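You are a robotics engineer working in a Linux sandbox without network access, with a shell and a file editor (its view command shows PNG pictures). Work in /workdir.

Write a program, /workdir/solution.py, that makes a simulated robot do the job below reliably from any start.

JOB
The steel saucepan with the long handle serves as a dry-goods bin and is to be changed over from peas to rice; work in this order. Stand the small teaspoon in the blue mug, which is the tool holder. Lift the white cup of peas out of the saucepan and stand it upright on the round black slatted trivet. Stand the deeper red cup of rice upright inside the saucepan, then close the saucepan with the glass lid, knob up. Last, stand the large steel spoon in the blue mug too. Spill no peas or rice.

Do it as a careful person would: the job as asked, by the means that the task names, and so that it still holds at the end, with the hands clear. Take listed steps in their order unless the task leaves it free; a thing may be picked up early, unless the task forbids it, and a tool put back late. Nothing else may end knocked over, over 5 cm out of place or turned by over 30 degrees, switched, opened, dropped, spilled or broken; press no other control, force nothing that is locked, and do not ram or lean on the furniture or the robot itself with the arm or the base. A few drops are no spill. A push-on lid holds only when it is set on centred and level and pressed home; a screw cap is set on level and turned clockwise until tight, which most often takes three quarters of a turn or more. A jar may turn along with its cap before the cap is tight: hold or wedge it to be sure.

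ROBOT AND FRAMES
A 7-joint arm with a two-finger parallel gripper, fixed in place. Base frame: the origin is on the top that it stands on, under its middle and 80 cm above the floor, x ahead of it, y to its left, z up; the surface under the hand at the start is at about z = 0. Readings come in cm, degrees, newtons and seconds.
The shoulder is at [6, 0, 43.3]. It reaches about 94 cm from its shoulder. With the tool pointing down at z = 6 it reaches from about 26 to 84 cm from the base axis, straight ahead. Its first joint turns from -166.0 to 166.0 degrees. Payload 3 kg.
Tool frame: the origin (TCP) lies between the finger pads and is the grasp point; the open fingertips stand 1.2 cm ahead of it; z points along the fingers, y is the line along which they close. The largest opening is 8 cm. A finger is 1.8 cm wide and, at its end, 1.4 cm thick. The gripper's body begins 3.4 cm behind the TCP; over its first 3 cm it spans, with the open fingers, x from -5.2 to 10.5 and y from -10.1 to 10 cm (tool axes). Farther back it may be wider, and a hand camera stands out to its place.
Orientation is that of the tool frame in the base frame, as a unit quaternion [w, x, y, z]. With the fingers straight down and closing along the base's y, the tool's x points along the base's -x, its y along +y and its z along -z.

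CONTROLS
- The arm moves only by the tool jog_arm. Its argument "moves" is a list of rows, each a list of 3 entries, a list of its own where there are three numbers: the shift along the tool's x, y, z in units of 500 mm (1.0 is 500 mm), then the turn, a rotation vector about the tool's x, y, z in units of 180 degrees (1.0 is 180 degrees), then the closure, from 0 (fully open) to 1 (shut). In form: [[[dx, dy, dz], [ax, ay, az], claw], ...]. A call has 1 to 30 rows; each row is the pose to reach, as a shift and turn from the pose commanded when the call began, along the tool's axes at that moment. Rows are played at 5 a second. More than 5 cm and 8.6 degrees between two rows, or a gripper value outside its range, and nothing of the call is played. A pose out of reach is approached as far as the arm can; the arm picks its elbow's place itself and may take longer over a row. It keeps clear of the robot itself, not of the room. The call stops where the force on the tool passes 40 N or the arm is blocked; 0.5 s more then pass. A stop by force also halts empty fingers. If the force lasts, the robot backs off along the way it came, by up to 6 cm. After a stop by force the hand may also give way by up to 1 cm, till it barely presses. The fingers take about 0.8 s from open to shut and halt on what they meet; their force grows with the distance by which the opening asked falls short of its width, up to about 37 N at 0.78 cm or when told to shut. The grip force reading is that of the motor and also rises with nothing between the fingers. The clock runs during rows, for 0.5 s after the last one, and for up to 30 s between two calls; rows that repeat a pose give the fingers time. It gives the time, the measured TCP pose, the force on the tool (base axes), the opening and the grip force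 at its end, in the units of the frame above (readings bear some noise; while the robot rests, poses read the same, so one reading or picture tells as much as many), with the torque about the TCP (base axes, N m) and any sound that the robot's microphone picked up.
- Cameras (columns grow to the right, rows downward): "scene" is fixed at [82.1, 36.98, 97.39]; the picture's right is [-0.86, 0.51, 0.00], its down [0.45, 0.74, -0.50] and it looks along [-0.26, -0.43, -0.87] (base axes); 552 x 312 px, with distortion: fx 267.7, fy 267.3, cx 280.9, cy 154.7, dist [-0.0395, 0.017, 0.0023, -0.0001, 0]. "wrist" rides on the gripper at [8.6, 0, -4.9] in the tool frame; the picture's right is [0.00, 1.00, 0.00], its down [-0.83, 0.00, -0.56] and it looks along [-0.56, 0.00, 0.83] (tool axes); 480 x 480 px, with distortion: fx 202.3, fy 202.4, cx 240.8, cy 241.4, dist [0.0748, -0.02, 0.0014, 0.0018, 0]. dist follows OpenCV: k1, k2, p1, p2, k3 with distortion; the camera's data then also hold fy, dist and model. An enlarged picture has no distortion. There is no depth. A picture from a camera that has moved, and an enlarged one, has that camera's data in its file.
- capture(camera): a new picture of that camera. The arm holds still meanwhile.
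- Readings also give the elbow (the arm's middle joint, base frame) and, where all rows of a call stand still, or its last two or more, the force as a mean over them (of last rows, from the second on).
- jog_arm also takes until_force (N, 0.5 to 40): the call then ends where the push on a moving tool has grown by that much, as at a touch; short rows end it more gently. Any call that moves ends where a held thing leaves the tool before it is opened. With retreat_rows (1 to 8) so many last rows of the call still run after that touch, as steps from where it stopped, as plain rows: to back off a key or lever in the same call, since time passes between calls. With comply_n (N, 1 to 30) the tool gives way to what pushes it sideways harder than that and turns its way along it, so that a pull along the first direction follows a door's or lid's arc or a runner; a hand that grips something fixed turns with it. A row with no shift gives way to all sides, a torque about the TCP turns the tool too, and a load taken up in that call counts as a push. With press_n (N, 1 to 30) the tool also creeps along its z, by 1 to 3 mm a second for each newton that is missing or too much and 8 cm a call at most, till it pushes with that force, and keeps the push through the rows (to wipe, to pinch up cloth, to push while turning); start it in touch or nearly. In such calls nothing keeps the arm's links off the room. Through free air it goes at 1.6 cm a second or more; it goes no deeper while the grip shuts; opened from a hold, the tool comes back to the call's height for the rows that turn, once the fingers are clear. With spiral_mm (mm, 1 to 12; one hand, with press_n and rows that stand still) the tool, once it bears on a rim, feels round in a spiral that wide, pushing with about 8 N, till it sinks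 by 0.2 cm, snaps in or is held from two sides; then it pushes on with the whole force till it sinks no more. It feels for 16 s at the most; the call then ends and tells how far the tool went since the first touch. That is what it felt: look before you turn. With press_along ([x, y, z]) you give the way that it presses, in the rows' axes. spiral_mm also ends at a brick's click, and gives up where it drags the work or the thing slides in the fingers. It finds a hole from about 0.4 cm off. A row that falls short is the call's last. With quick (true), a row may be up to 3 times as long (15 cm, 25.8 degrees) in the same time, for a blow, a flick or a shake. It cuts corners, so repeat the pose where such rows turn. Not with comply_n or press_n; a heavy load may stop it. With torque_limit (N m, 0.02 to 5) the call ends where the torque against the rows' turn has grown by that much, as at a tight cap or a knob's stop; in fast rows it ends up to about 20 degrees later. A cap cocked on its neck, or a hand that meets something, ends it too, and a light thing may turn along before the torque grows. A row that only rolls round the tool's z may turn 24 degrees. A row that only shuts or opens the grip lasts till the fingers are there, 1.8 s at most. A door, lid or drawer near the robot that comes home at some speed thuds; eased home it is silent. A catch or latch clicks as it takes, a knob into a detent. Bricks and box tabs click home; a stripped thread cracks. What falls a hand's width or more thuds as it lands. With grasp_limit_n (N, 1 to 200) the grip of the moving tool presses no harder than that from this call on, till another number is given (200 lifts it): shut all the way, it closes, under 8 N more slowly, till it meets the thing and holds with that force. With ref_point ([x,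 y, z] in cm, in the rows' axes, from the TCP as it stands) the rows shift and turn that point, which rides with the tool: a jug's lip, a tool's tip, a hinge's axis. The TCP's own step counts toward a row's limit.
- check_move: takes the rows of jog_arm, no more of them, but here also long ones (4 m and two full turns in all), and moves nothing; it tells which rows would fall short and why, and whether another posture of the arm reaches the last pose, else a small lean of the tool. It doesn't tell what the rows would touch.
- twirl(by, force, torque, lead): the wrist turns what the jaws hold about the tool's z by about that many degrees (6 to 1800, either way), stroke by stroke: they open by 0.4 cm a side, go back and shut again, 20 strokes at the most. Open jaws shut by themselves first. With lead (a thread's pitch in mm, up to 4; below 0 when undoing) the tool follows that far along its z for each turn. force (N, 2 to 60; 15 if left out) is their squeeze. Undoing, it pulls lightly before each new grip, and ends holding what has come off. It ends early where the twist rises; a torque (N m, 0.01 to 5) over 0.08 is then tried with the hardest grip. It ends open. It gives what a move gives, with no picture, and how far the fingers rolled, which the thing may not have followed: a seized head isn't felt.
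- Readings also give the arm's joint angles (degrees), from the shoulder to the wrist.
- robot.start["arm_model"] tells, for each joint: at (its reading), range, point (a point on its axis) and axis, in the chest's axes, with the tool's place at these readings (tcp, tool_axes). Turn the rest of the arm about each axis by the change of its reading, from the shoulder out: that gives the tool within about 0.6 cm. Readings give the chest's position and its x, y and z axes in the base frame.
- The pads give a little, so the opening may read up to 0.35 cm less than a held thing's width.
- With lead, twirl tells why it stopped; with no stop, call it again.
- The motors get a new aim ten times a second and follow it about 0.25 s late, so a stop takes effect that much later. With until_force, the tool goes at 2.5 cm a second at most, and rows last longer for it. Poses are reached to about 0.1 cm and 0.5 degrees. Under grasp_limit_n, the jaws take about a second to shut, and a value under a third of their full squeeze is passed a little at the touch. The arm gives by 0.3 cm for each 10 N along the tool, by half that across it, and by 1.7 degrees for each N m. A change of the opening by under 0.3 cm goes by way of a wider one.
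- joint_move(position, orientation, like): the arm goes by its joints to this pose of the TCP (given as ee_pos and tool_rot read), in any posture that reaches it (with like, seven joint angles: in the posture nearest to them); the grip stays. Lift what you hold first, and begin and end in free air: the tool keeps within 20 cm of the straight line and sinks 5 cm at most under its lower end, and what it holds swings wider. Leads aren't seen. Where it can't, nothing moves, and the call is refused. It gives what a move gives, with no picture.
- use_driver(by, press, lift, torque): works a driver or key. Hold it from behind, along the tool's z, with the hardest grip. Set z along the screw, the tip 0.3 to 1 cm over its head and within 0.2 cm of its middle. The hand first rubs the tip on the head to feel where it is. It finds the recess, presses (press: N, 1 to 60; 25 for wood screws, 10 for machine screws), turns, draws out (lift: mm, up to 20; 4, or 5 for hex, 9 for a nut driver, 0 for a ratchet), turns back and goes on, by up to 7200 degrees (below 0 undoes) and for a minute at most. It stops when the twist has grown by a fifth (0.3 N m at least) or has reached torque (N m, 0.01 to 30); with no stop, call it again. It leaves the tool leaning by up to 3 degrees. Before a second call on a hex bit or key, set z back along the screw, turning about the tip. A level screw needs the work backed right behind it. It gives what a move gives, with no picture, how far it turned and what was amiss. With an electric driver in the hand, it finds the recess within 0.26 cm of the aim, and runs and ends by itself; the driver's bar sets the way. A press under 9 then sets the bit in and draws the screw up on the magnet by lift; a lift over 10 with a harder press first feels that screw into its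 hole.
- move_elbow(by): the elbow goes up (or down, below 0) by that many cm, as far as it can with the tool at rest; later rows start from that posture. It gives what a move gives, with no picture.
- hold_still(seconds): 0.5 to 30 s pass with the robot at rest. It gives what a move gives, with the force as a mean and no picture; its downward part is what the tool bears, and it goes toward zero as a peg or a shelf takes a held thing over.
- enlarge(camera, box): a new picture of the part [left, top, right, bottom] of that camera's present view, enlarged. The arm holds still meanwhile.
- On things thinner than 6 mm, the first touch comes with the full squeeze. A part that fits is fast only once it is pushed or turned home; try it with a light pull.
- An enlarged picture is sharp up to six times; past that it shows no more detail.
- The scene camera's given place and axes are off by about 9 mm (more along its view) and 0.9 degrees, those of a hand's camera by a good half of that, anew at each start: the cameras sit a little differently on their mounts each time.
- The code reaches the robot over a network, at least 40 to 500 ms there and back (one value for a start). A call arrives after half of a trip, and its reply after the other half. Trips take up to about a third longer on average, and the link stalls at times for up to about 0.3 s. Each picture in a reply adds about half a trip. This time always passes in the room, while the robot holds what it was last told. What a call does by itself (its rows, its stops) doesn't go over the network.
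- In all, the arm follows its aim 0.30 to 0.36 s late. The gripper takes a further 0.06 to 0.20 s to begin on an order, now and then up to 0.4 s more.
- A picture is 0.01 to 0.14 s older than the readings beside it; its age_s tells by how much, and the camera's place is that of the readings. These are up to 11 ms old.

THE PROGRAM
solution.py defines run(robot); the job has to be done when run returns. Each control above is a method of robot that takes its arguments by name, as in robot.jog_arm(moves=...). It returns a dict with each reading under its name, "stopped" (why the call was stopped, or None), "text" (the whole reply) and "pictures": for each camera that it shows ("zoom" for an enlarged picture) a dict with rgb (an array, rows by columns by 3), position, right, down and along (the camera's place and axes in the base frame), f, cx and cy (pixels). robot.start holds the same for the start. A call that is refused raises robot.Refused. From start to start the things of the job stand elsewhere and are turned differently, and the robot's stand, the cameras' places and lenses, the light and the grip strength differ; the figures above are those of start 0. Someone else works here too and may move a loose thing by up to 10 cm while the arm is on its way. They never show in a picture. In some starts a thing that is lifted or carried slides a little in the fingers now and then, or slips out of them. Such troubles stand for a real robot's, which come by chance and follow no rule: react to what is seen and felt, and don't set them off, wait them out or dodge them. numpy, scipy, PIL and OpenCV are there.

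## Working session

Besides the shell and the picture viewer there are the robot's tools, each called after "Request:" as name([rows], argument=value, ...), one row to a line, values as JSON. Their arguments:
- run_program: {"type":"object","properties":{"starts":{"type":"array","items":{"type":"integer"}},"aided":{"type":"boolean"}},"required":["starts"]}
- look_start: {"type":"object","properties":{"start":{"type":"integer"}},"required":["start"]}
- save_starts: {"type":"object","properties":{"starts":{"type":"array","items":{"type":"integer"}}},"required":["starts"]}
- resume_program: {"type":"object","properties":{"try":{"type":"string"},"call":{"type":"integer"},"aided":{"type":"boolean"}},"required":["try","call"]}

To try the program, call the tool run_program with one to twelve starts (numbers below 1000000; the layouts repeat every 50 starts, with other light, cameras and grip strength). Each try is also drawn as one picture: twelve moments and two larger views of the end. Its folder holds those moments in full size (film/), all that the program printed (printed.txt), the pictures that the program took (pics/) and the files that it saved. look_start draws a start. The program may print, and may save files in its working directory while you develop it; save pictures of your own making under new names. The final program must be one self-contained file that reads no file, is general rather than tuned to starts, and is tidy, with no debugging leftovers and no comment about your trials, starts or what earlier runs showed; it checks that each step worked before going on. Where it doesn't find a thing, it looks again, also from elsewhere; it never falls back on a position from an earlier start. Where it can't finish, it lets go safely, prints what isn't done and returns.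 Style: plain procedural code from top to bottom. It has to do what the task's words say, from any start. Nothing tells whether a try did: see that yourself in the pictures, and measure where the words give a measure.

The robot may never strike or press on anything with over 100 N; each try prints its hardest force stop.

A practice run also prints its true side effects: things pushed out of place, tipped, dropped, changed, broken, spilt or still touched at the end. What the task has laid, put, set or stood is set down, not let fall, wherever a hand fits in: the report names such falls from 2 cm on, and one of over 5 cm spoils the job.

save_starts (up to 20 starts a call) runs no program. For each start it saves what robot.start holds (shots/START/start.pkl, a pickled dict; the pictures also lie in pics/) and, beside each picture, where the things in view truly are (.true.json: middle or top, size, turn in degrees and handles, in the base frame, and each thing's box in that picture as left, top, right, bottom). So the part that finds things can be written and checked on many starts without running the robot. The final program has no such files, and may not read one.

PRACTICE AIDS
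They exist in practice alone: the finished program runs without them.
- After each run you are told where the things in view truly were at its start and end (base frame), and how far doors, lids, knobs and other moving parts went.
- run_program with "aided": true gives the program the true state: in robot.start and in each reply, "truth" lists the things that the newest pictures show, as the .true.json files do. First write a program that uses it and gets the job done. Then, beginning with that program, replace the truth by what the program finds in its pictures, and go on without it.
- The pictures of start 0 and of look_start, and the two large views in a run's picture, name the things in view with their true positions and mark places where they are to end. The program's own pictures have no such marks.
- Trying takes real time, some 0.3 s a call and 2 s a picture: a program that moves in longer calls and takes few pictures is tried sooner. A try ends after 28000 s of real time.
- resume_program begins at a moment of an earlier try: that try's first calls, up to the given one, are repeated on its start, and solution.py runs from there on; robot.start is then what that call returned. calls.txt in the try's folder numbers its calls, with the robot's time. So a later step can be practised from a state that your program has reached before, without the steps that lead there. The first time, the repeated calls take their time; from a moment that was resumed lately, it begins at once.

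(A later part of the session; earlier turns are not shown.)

```bash
cd /workdir; wc -l dev/parts/*; ls runs | tail -20
```

```text
  123 dev/parts/1_geometry.py
  160 dev/parts/2_vision.py
  224 dev/parts/3_arm.py
  173 dev/parts/4_find.py
  400 dev/parts/5_skills.py
  140 dev/parts/6_walk.py
   77 dev/parts/7_run.py
 1297 total
056_start16
056_start17
056_start18
056_start21
056_start22
056_start24
056_start25
056_start26
056_start5
057_start21
058_start14
058_start18
058_start21
058_start25
059_start27
060_start37
061_start32
061_start5
062_start27
062_start28
```

```bash
cd /workdir; cat dev/parts/6_walk.py; cat dev/q.sh; cat dev/v.sh; cat dev/w.sh
```

```text
# ---------------------------------------------------------------- a lid beyond the hand's reach
#
# The large spoon walks it closer. Lying on the counter, it is pushed with its handle under the lid's rim; a press on
# the tip of its bowl raises the rim, and a turn swings the lid about its far edge, to the left and right by turns.

SKIRT = 8.05    # the radius of the ring on which the lid stands
TUCKED = 8.95    # from the lid's middle to the middle of the handle's round end, when that is under the rim
HANDLE_END, BOWL_BOTTOM, LEVER_POINT, BOWL_TIP = -8.9, 6.4, 9.1, 9.47    # along the large spoon
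BOWL_TOP, SKIM = 1.4, 0.35    # the heights of the fingertips on the bowl, and while they push at its tip
RUN_UP, RUN_OUT = 3.3, 5.5    # how far the spoon goes forwards before a stroke and back after it
SHOVE = 0.005    # how far, for each degree of the swing, the handle keeps pushing in under the rim


def on_spoon(spot, along, height, lean):
    """The pose with the fingertips' edge across a lying spoon and the fingers leaning towards its handle."""
    return fingertip_pose(spot[:3] + along * unit(spot[3]) + height * UP, wrist_yaw(spot[3], spot), lean)


def advanced(spot, far):
    """The spot of a spoon that has moved that far, handle first."""
    return spot - np.r_[far * unit(spot[3]), 0]


def swing_spots(lid, yaw, toward, swing):
    """The spoon's spots while its handle swings the lid; the bowl follows like a wheel, which never slips sideways."""
    far_edge, spots = lid[:3] + SKIRT * unit(toward), []
    for done in np.linspace(0, swing, 2 + abs(swing) // 5):
        end = far_edge - (SKIRT + TUCKED - SHOVE * abs(done)) * unit(toward + done)
        if spots:
            yaw += wrap(bearing(advanced(spots[-1], -BOWL_BOTTOM)[:3] - end) - yaw)
        spots.append(advanced(np.r_[end, yaw], HANDLE_END))
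    return spots + [advanced(spots[-1], -RUN_OUT)]


def stroke_poses(waiting, spots, lean):
    """The poses that push the spoon in and step over its tip, and those that lever and swing it."""
    behind = BOWL_TIP + min(2 * HALF_PAD * np.cos(np.radians(lean)), (BOWL_TOP - SKIM) / np.tan(np.radians(lean)))
    stages = [(waiting, behind + 1, SKIM), (spots[0], behind, SKIM), (spots[0], behind + 0.3, SKIM + 0.3),
              (spots[0], behind, BOWL_TOP + 0.6), (spots[0], LEVER_POINT, BOWL_TOP + 0.6)]
    return [on_spoon(*stage, lean) for stage in stages], [on_spoon(spot, LEVER_POINT, BOWL_TOP - 0.5, lean) for spot in spots]


def possible_strokes(job, lid, swings):
    """The strokes that the arm can make at a lid in that place, the most useful first.

    Each is the lid's place after it, the spot where the spoon waits for it, its swing and the hand's lean.
    """
    others, ahead, wishes = obstacles(job, ["lid", "large spoon"]), outward(lid), []
    for toward, swing in product(ahead + np.arange(-70, 71, 5), swings):
        after = lid[:3] + (SKIRT + SHOVE * abs(swing)) * unit(toward) - SKIRT * unit(toward + swing)
        room = gap(np.array([[*after, 9]]), others)
        if (6 < depth(job, after) < 17.5 and depth(job, lid[:3] + SKIRT * unit(toward)) > 1
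                and room > 0 and distance(after) < distance(lid) + 0.3):
            wishes.append((distance(after) + 0.04 * (depth(job, after) - 9) ** 2 + max(0, 2 - room), toward, swing, after))
    for _, toward, swing, after in sorted(wishes, key=lambda wish: wish[0]):
        for heading in sorted(ahead + np.arange(-39, 19, 3), key=lambda heading: abs(heading - toward)):
            tip = lid[:3] - TUCKED * unit(toward) - (LEVER_POINT - HANDLE_END) * unit(heading)
            if abs(heading - toward) > 60 or distance(tip) > 85.5:
                continue
            spots = swing_spots(lid, heading + 180, toward, swing)
            waiting = advanced(spots[0], -RUN_UP)
            room = np.min([spoon_room(job, "large spoon", spot, ["lid"]) for spot in [waiting] + spots])
            for lean in LEANS if room > 0.3 and abs(wrap(spots[-1][3] + 180 - toward - swing)) < 55 else ():
                pushing, levering = stroke_poses(waiting, spots, lean)
                poses = [levering[0], *levering[-2:], pushing[0], on_spoon(waiting, BOWL_BOTTOM, BOWL_TOP, lean)]
                if in_reach(*poses, spare=0.1) and clearance(job, poses, 0, ["large spoon", "lid"]) > 0.4:
                    job.stroke = (round(wrap(toward - ahead)), swing, round(wrap(heading - ahead)), round(wrap(spots[-1][3] + 180 - ahead)), lean, after.round(1))
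                    yield after, waiting, swing, lean
                    break
            else:
                continue
            break


def plan_stroke(job):
    """The most useful stroke after which the lid can still be swung back towards the counter's front."""
    inwards = int(np.sign(np.cross(unit(outward(job.spots["lid"])), unit(job.edge[3]))[2]))
    deepest = np.inf
    for after, *stroke in possible_strokes(job, job.spots["lid"], (-35, -28, -21, -15, 15, 21, 28, 35)):
        keep = job.stroke
        if depth(job, after) < deepest:
            if stroke[1] * inwards < 0 or distance(after) < 85 or any(possible_strokes(job, after, [-15 * inwards])):
                job.stroke = keep
                return stroke
            deepest = depth(job, after) - 0.3
    return None


def plan_slide_to_wait(job, goal):
    """The slide that brings the large spoon to a spot, or else nearest to it."""
    now = job.spots["large spoon"]
    nearer = sorted((spot for spot in spots_around(now) if apart(spot, goal) < apart(now, goal) - 3), key=lambda spot: apart(spot, goal))
    return plan_slide(job, "large spoon", [goal] * bool(abs(wrap(goal[3] - now[3])) < 100) + nearer)


def watch(job):
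    """Find the lid and the spoon in one picture."""
    travel(job, on_spoon(job.spots["large spoon"], BOWL_BOTTOM, 15, 38))
    view = look(job)
    for name in ("lid", "large spoon"):
        if not sight(job, [view], name, 12, (0,)):
            look_around_for(job, name)


def make_stroke(job, swing, lean):
    lid, waiting = job.spots["lid"], job.spots["large spoon"]
    aside = (lid - advanced(waiting, -HANDLE_END))[:3] @ unit(waiting[3] - 90) / TUCKED
    spots = swing_spots(lid, waiting[3], waiting[3] + 180 + np.degrees(np.arcsin(np.clip(aside, -1, 1))), swing)
    (behind, pushed, *step_over), (pressed, *swung, out) = stroke_poses(waiting, spots, lean)
    job.opening = FINGERS_TOGETHER
    travel(job, shifted(behind, 3 * UP))
    lower(job, behind)
    jog(job, pushed, step=0.4, until_force=8)
    jog(job, *step_over, step=0.6)
    job.spots["large spoon"] = spots[0]
    if touch(job, pressed, 3):
        jog(job, shifted(job.tool, -0.55 * UP), step=0.15)
        jog(job, *level(job, swung), step=0.4, turn=2.5)
        jog(job, shifted(job.tool, 0.43 * UP), step=0.15)
        jog(job, *level(job, [out]), step=0.7)
        job.spots["large spoon"] = spots[-1]
    jog(job, shifted(job.tool, 1.2 * UP), step=0.3)


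def walk_lid(job):
    for _ in range(40):
        stroke = None if plan_knob_grasp(job) else plan_stroke(job)
        if not stroke:
            return
        (waiting, swing, lean), lid = stroke, job.spots["lid"]
        for _ in range(6):
            drag(job, "large spoon", 4, plan_slide_to_wait, waiting)
            if apart(job.spots["large spoon"], waiting) < 1.5:
                break
        watch(job)
        if apart(job.spots["large spoon"], waiting) + span(job.spots["lid"] - lid) < 2.2:
            make_stroke(job, swing, lean)
            watch(job)
#!/bin/bash
# compact view of a log: q.sh RUN [from-regex] [lines] [width]
/workdir/dev/v.sh "$1" "${2:-read_survey}" 2000 ${4:-170} | grep -v -E 'plan_.*\[\[|check \[|move_elbow$|^[0-9]* (travel|withdraw|back_off|pinch_lightly)[^(JO]*$' | sed -E 's/ F \[[^]]*\]//; s/<[a-z_]*//; s/ [0-9.]*s$//; s/stopped in row [0-9]*: //; s/; the commanded pose is now the measured one//' | head -${3:-70}
#!/bin/bash
# view a log: v.sh RUN [from-regex] [lines]
f=$(ls -d /workdir/runs/$1*|head -1)/log.txt
sed -e 's/stopped in row \([0-9]*\): the force on the tool changed by as much as was asked; the commanded pose now lies on the row.s line, as far along as the tool got/TOUCH r\1/' -e "s/'grasp_limit_n': /g/; s/'until_force': /u/; s/'press_n': /p/; s/, /,/g; s/  */ /g" $f | grep -v '^[0-9]* capture$' | sed -n "/${2:-read_survey}/,\$p" | head -${3:-70} | cut -c1-${4:-200}
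#!/bin/bash
# strokes of a run: plan, then the truth of lid and spoon at each stage
for r in "$@"; do for d in /workdir/runs/$r*; do echo "== $d"; /workdir/dev/v.sh $(basename $d) read_survey 9000 600 | python3 -W ignore -c "
import sys,re,numpy as np
lid=sp=None;out='';on=False;plan='';seen={};drags=0
def st():
    end=np.array(sp[:2])-8.9*np.array([np.cos(np.radians(sp[2])),np.sin(np.radians(sp[2]))])
    return np.hypot(*(end-lid[:2]))
T=open('$d/log.txt').read()
m=re.search(r'saucepanlid\(\[([-\d.]+),([-\d.]+),[\d.]+\],[-\d.]+,(\d+)',T); lid=np.array(list(map(float,m.groups())))
m=re.search(r' spoon\(\[([-\d.]+),([-\d.]+),[\d.]+\],([-\d.]+),(\d+)',T); sp=list(map(float,m.groups()))
k=-1
for l in sys.stdin:
    l=l.strip()
    m=re.search(r'saucepanlid\(\[([-\d.]+),([-\d.]+),[\d.]+\],[-\d.]+,(\d+)',l)
    if m: lid=np.array(list(map(float,m.groups())))
    m=re.search(r' spoon\(\[([-\d.]+),([-\d.]+),[\d.]+\],([-\d.]+),(\d+)',l)
    if m: sp=list(map(float,m.groups()))
    m=re.search(r'search \(.(lid|large spoon).,\[([-\d.]*),([-\d.]*),[-\d.]*,([-\d.]*)\],([\d.]*)',l)
    if m: seen[m.group(1)]=list(map(float,m.groups()[1:]))
    if 'touch<drag' in l: drags+=1
    if 'plan_stroke' in l:
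        plan=re.sub(r'.*stroke ','',l).replace('array','').replace(',0. ]','').replace(' ','').replace(',([',' >').split(')')[0]
        if 'None' in l: print('  no stroke')
    if 'touch<make_stroke' in l:
        a,b=seen['lid'],seen['large spoon']
        out='dr%d err L%+.1f%+.1f S%+.1f%+.1f%+.0f %s | r%.2f %s'%(drags,a[0]-lid0[0],a[1]-lid0[1],b[0]-sp0[0],b[1]-sp0[1],(b[2]-sp0[2]+180)%360-180,plan,st(),'' if 'TOUCH' in l else 'NOTOUCH'); k=0; drags=0
    if 'lower<make_stroke' in l: lid0=lid; sp0=sp; k=-1
    if re.match(r'[0-9]* make_stroke<',l) and k>=0:
        k+=1
        if k<=2: out+=' t%d/%d r%.2f'%(lid[2],sp[3],st())+(' h%d'%(sp[2]%360-180) if k==2 else '')
        if k==4: out+=' => %.1f,%.1f d%.1f'%(lid[0],lid[1],np.hypot(lid[0]-6,lid[1])); print(out)
    if re.search('stroke|drag|watch',l) and re.search('stopped|OOR',l) or re.search(r'(mug|saucepan|cupof[a-z]*)\(',l) and re.search('stroke|drag|watch',l): print('   !'+re.sub(r'; the commanded.*?one','',l)[:200])
"; done; done
```

```bash
cd /workdir; cat dev/parts/1_geometry.py dev/parts/2_vision.py
```

```text
"""Change a saucepan over from peas to rice.

Lengths are in cm, angles in degrees, forces in N. A tool pose is [x, y, z, yaw, lean, roll]: the tool points down
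with its camera opposite to the bearing of the yaw; the lean swings its fingers towards that bearing, the roll to
the left of it. The spot of a thing is [x, y, z of its foot, yaw].
"""
from collections import namedtuple
from itertools import product
from types import SimpleNamespace

import cv2
import numpy as np
from scipy.optimize import least_squares
from scipy.spatial.transform import Rotation


class Trouble(Exception):
    """A step of the job could not be done."""


# ---------------------------------------------------------------- geometry

DOWN = np.diag([-1.0, 1.0, -1.0])
UP = np.array([0.0, 0.0, 1.0])


def unit(angle):
    """The level unit vector(s) of that bearing."""
    angle = np.radians(angle)
    return np.stack([np.cos(angle), np.sin(angle), np.zeros_like(angle)], -1)


def bearing(vector):
    return np.degrees(np.arctan2(vector[..., 1], vector[..., 0]))


def span(vector):
    """The level length of the vector(s)."""
    return np.hypot(vector[..., 0], vector[..., 1])


def wrap(angle):
    return (angle + 180.0) % 360.0 - 180.0


def turning(axis, angle):
    return Rotation.from_rotvec(np.multiply(axis, angle), degrees=True).as_matrix()


def pose(place, yaw, lean=0.0, roll=0.0):
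    return np.array([*place[:3], yaw, lean, roll], float)


def shifted(tool, shift):
    return tool + np.r_[shift, 0.0, 0.0, 0.0]


def axes(tool):
    """The tool's x, y and z axes as the columns of a matrix."""
    return turning(UP, tool[3]) @ turning([tool[5], -tool[4], 0.0], 1.0) @ DOWN


def pose_with_axes(place, frame, yaw_near):
    toward, tilt = bearing(frame[:, 2]), np.degrees(np.arccos(np.clip(-frame[2, 2], -1, 1)))
    yaw = bearing(turning(unit(toward + 90), tilt) @ frame @ DOWN[0])
    return pose(place, yaw_near + wrap(yaw - yaw_near), *tilt * unit(toward - yaw)[:2])


def placed(points, spots):
    """Points of a thing in the base frame, for one spot or for each of several."""
    spots = np.asarray(spots, float)[..., None, :]
    ahead, left = unit(spots[..., 3]), unit(spots[..., 3] + 90)
    return spots[..., :3] + points[:, :1] * ahead + points[:, 1:2] * left + points[:, 2:] * UP


def ring(radius, height, count=72):
    return radius * unit(np.linspace(0, 360, count + 1)) + height * UP


def subdivided(points, parts):
    steps = np.linspace(0, len(points) - 1, parts * (len(points) - 1) + 1)
    return np.stack([np.interp(steps, np.arange(len(points)), column) for column in np.transpose(points)], -1)


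# ---------------------------------------------------------------- the things of the job

SPOON_SIDE = np.array([(-9.5, 0, 0.2), (-9.4, 0.4, 0.2), (-9, 0.62, 0.2), (-7.5, 0.63, 0.15), (-6, 0.62, 0.3),
                       (-4, 0.56, 0.6), (-2, 0.47, 0.95), (0, 0.38, 1.35), (2, 0.34, 1.6), (3.3, 0.45, 1.45),
                       (4, 1.35, 1.4), (5, 1.87, 1.4), (6.2, 2.02, 1.4), (7.5, 1.8, 1.38), (8.6, 1.25, 1.35),
                       (9.3, 0.6, 1.35), (9.47, 0, 1.35)])
SPOON_EDGE = subdivided(np.vstack([SPOON_SIDE, SPOON_SIDE[-2::-1] * [1, -1, 1]]), 3)
SPOON_SCALE = {"large spoon": 1.0, "teaspoon": 0.74}
OUTLINES = {
    "pea cup": [ring(4.85, 7.4)],
    "rice cup": [ring(4.55, 8.5)],
    "mug": [ring(3.95, 9.5)],
    "saucepan": [ring(8.95, 9.2)],
    "lid": [ring(9.05, 1.0), ring(7.85, 1.0)],
    "trivet": [ring(8.95, 1.6), ring(8.2, 1.7)],
    "large spoon": [SPOON_EDGE],
    "teaspoon": [SPOON_EDGE * SPOON_SCALE["teaspoon"]],
}
MUG_HANDLE = np.array([(5.6, 0, 7.9), (6.6, 0, 7.3), (7.2, 0, 6.2), (7.2, 0, 5), (6.6, 0, 3.8)])
COLOUR_CHANNEL = {"rice cup": 0, "pea cup": 1, "mug": 2}

# The room that each thing takes, as upright cylinders: x, y, top, radius.
SPOON_BULK = np.array([(-8.8, 0, 0.3, 0.7), (-7, 0, 0.3, 0.7), (-5, 0, 0.5, 0.7), (-3, 0, 0.9, 0.7), (-1, 0, 1.3, 0.7),
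                       (1, 0, 1.6, 0.7), (3, 0, 1.8, 0.7), (5.5, 0, 1.5, 2), (7.5, 0, 1.5, 2)])
BULK = {
    "pea cup": np.array([(0, 0, 7.5, 4.8)]),
    "rice cup": np.array([(0, 0, 8.5, 4.5)]),
    "mug": np.array([(0, 0, 9.5, 4), (5.8, 0, 8.6, 2.4)]),
    "saucepan": np.array([(0, 0, 9.3, 9)]),
    "lid": np.array([(0, 0, 1.4, 9), (0, 0, 2.1, 7), (0, 0, 2.7, 5.5), (0, 0, 3.1, 4), (0, 0, 5.8, 2)]),
    "trivet": np.array([(0, 0, 1.8, 9)]),
    "large spoon": SPOON_BULK,
    "teaspoon": SPOON_BULK * SPOON_SCALE["teaspoon"],
}
PAN_FLOOR, TRIVET_TOP, LID_SEAT, MUG_FLOOR = 0.5, 1.8, 9.1, 0.7
CUP_WALLS = {"pea cup": (4.5, 6.9, 8.0), "rice cup": (4.2, 7.5, 6.5)}    # radius, height and slope where it is pinched
KNOB_HEIGHT = 5.0
GRIP_WIDTHS = {"pea cup": (0.06, 1.2), "rice cup": (0.06, 1.2), "lid": (1.5, 4.6),
               "large spoon": (0.45, 4.3), "teaspoon": (0.45, 1.3)}


# ---------------------------------------------------------------- vision

CELL = 0.25


def mounted(view, mount):
    """Set the view's camera to its given place and axes, corrected by the mount's shift and turn."""
    given = np.stack([view.given["right"], view.given["down"], view.given["along"]], 1)
    view.place = view.given["position"] + given @ mount[:3]
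    view.axes = given @ turning(mount[3:], 1.0)
    return view


def read_view(picture, mount):
    """A picture with its edges (strength, at twice the angle of the normal) and its red, green and blue parts."""
    rgb = cv2.GaussianBlur(picture["rgb"].astype(np.float32), (0, 0), 0.7)
    tone = 2 * np.sqrt(rgb + 4)
    slope = cv2.Sobel(tone, -1, 1, 0) + 1j * cv2.Sobel(tone, -1, 0, 1)
    size = np.sqrt(np.mean(abs(slope) ** 2, 2)) + 1e-6
    edges = np.mean(slope ** 2, 2) / (size * (size + 6))
    others = np.maximum(np.roll(rgb, 1, 2), np.roll(rgb, 2, 2))
    colours = rgb > np.float32([1.7, 1.2, 1.4]) * others + 4
    layers = np.dstack([edges.real, edges.imag, np.ones_like(size)]).astype(np.float32)
    layers[440:] = 0    # the gripper's own body
    return mounted(SimpleNamespace(given=picture, layers=layers, colours=colours.astype(np.float32)), mount)


def pixels(view, points):
    """Where points show in the picture, as column + i * row."""
    seen = (points - view.place) @ view.axes
    x, y = (np.clip(seen[..., k] / np.maximum(seen[..., 2], 1e-3), -1.4, 1.4) for k in (0, 1))
    lens = view.given
    k1, k2, p1, p2, k3 = lens["dist"]
    r = x * x + y * y
    swell = 1 + r * (k1 + r * (k2 + r * k3))
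    return (lens["cx"] + lens["f"] * (x * swell + 2 * p1 * x * y + p2 * (r + 2 * x * x))
            + 1j * (lens["cy"] + lens["fy"] * (y * swell + 2 * p2 * x * y + p1 * (r + 2 * y * y))))


def blank_out(view, image, points):
    """Clear the part of one of a view's images that a body with these corners covers."""
    at = pixels(view, points)
    cv2.fillConvexPoly(image, cv2.convexHull(np.int32([at.real, at.imag]).T.copy()), 0)
    return image


def sample(image, at):
    return cv2.remap(image, at.real.astype(np.float32), at.imag.astype(np.float32), cv2.INTER_LINEAR)


def agreement(views, curves):
    """How well curves (each: trials x points x 3) run along the pictures' edges, from -1 to 1 for each trial."""
    total = count = full = 0
    for view, curve in product(views, curves):
        at = pixels(view, curve)
        found = sample(view.layers, (at[:, 1:] + at[:, :-1]) / 2)
        normal = -np.exp(2j * np.angle(np.diff(at)))
        total = total + np.sum(found[..., 0] * normal.real + found[..., 1] * normal.imag, 1)
        count = count + np.sum(found[..., 2], 1)
        full += at.shape[1]
    return total / np.maximum(count, 0.6 * full)


def climb(views, curves_of, start, steps, first=3):
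    """The parameters near start whose curves agree best with the views, and that agreement."""
    best = np.array(start, float)
    for scale, count in ((1, first), (0.5, 2), (0.25, 2), (0.12, 2)):
        offsets = product(*[np.arange(-count, count + 1) * step * scale if step else [0] for step in steps])
        trials = best + np.array(list(offsets))
        scores = agreement(views, curves_of(trials))
        best = trials[scores.argmax()]
    return best, scores.max()


def refine(views, name, spot, first=3):
    steps = (0.2, 0.2, 0, 1.5 if name in SPOON_SCALE else 0)
    return climb(views, lambda spots: [placed(curve, spots) for curve in OUTLINES[name]], spot, steps, first)


def level_grid(centre, half, height):
    ticks = np.arange(-round(half / CELL), round(half / CELL) + 1) * CELL
    return np.stack(np.broadcast_arrays(centre[0] + ticks, centre[1] + ticks[:, None], height), -1)


def edges_from_above(views, grid):
    """The edges of all views, laid onto a level grid."""
    total = count = 0
    for view in views:
        at = pixels(view, grid)
        found = sample(view.layers, at)
        normal = np.sqrt(found[..., 0] + 1j * found[..., 1])
        per_y, per_x = np.gradient(at)
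        level = np.arctan2((normal.conj() * per_y).real, (normal.conj() * per_x).real)
        total = total + abs(normal) ** 2 * np.exp(2j * level)
        count = count + found[..., 2]
    field = total / np.maximum(count, 0.6 * len(views))
    return cv2.GaussianBlur(np.dstack([field.real, field.imag]).astype(np.float32), (0, 0), 0.7)


def colour_share(views, name, grid):
    """How much of the thing's colour the views show around each cell of the grid."""
    share = np.mean([sample(view.colours, pixels(view, grid))[..., COLOUR_CHANNEL[name]] for view in views], 0)
    return cv2.GaussianBlur(share, (0, 0), 4 / CELL)


def search(views, name, around, half, taken=()):
    """The best spot for a thing within half of a spot, and its agreement; taken lists (place, radius) to leave out."""
    curves = OUTLINES[name]
    rim = int(span(curves[0]).max() / CELL) + 2
    grid = level_grid(around, half + rim * CELL, around[2] + curves[0][:, 2].mean())
    field = edges_from_above(views, grid)
    for place, radius in taken:
        field[span(grid - place[:3]) < radius] = 0
    grid = grid[rim:-rim, rim:-rim]
    scores, yaws = np.full(grid.shape[:2], -1, np.float32), np.zeros(grid.shape[:2])
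    for yaw in range(0, 360, 4) if name in SPOON_SCALE else [around[3]]:
        stencil = np.zeros((2 * rim + 1, 2 * rim + 1, 2), np.float32)
        for curve in curves:
            curve = placed(curve, [0, 0, 0, yaw])
            column, row = np.rint((curve[1:, :2] + curve[:-1, :2]).T / 2 / CELL).astype(int) + rim
            np.add.at(stencil, (row, column), -unit(2 * bearing(np.diff(curve, axis=0)))[:, :2] / len(curve))
        match = cv2.matchTemplate(field, stencil, cv2.TM_CCORR) / len(curves)
        yaws[match > scores] = yaw
        scores = np.maximum(scores, match)
    if name in COLOUR_CHANNEL:
        scores *= np.minimum(1, colour_share(views, name, grid - 4 * UP) / 0.1)
    fits = []
    for _ in range(4):
        cell = np.unravel_index(scores.argmax(), scores.shape)
        if scores[cell] > 0.1 or not fits:
            fits.append(refine(views, name, [*grid[cell][:2], around[2], yaws[cell]]))
        scores[span(grid - grid[cell]) < 1.5] = -1
    return max(fits, key=lambda fit: fit[1])


def calibrate(views, spots, mount, first):
    """The mount of the hand camera with which all views see the round things at the same spots."""
    sightings = []
    for view, (index, name) in product(views, enumerate(spots)):
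        spot, score = refine([view], name, spots[name], first)
        if score > 0.45:
            height = spot[2] + OUTLINES[name][0][0, 2]
            sightings.append((view, index, height, pixels(view, np.r_[spot[:2], height])))

    def misses(guess):
        for view in views:
            mounted(view, guess[:6])
        centres = guess[6:].reshape(-1, 2)
        off = np.array([pixels(view, np.r_[centres[k], height]) - at for view, k, height, at in sightings])
        return np.r_[off.real, off.imag, 0.3 * guess[:6]]

    guess = np.r_[mount, np.ravel([spot[:2] for spot in spots.values()])]
    for tolerance in (2.0, 0.5):
        guess = least_squares(misses, guess, loss="cauchy", f_scale=tolerance).x
    misses(guess)
    for spot, centre in zip(spots.values(), guess[6:].reshape(-1, 2)):
        spot[:2] = centre
    return guess[:6]
```

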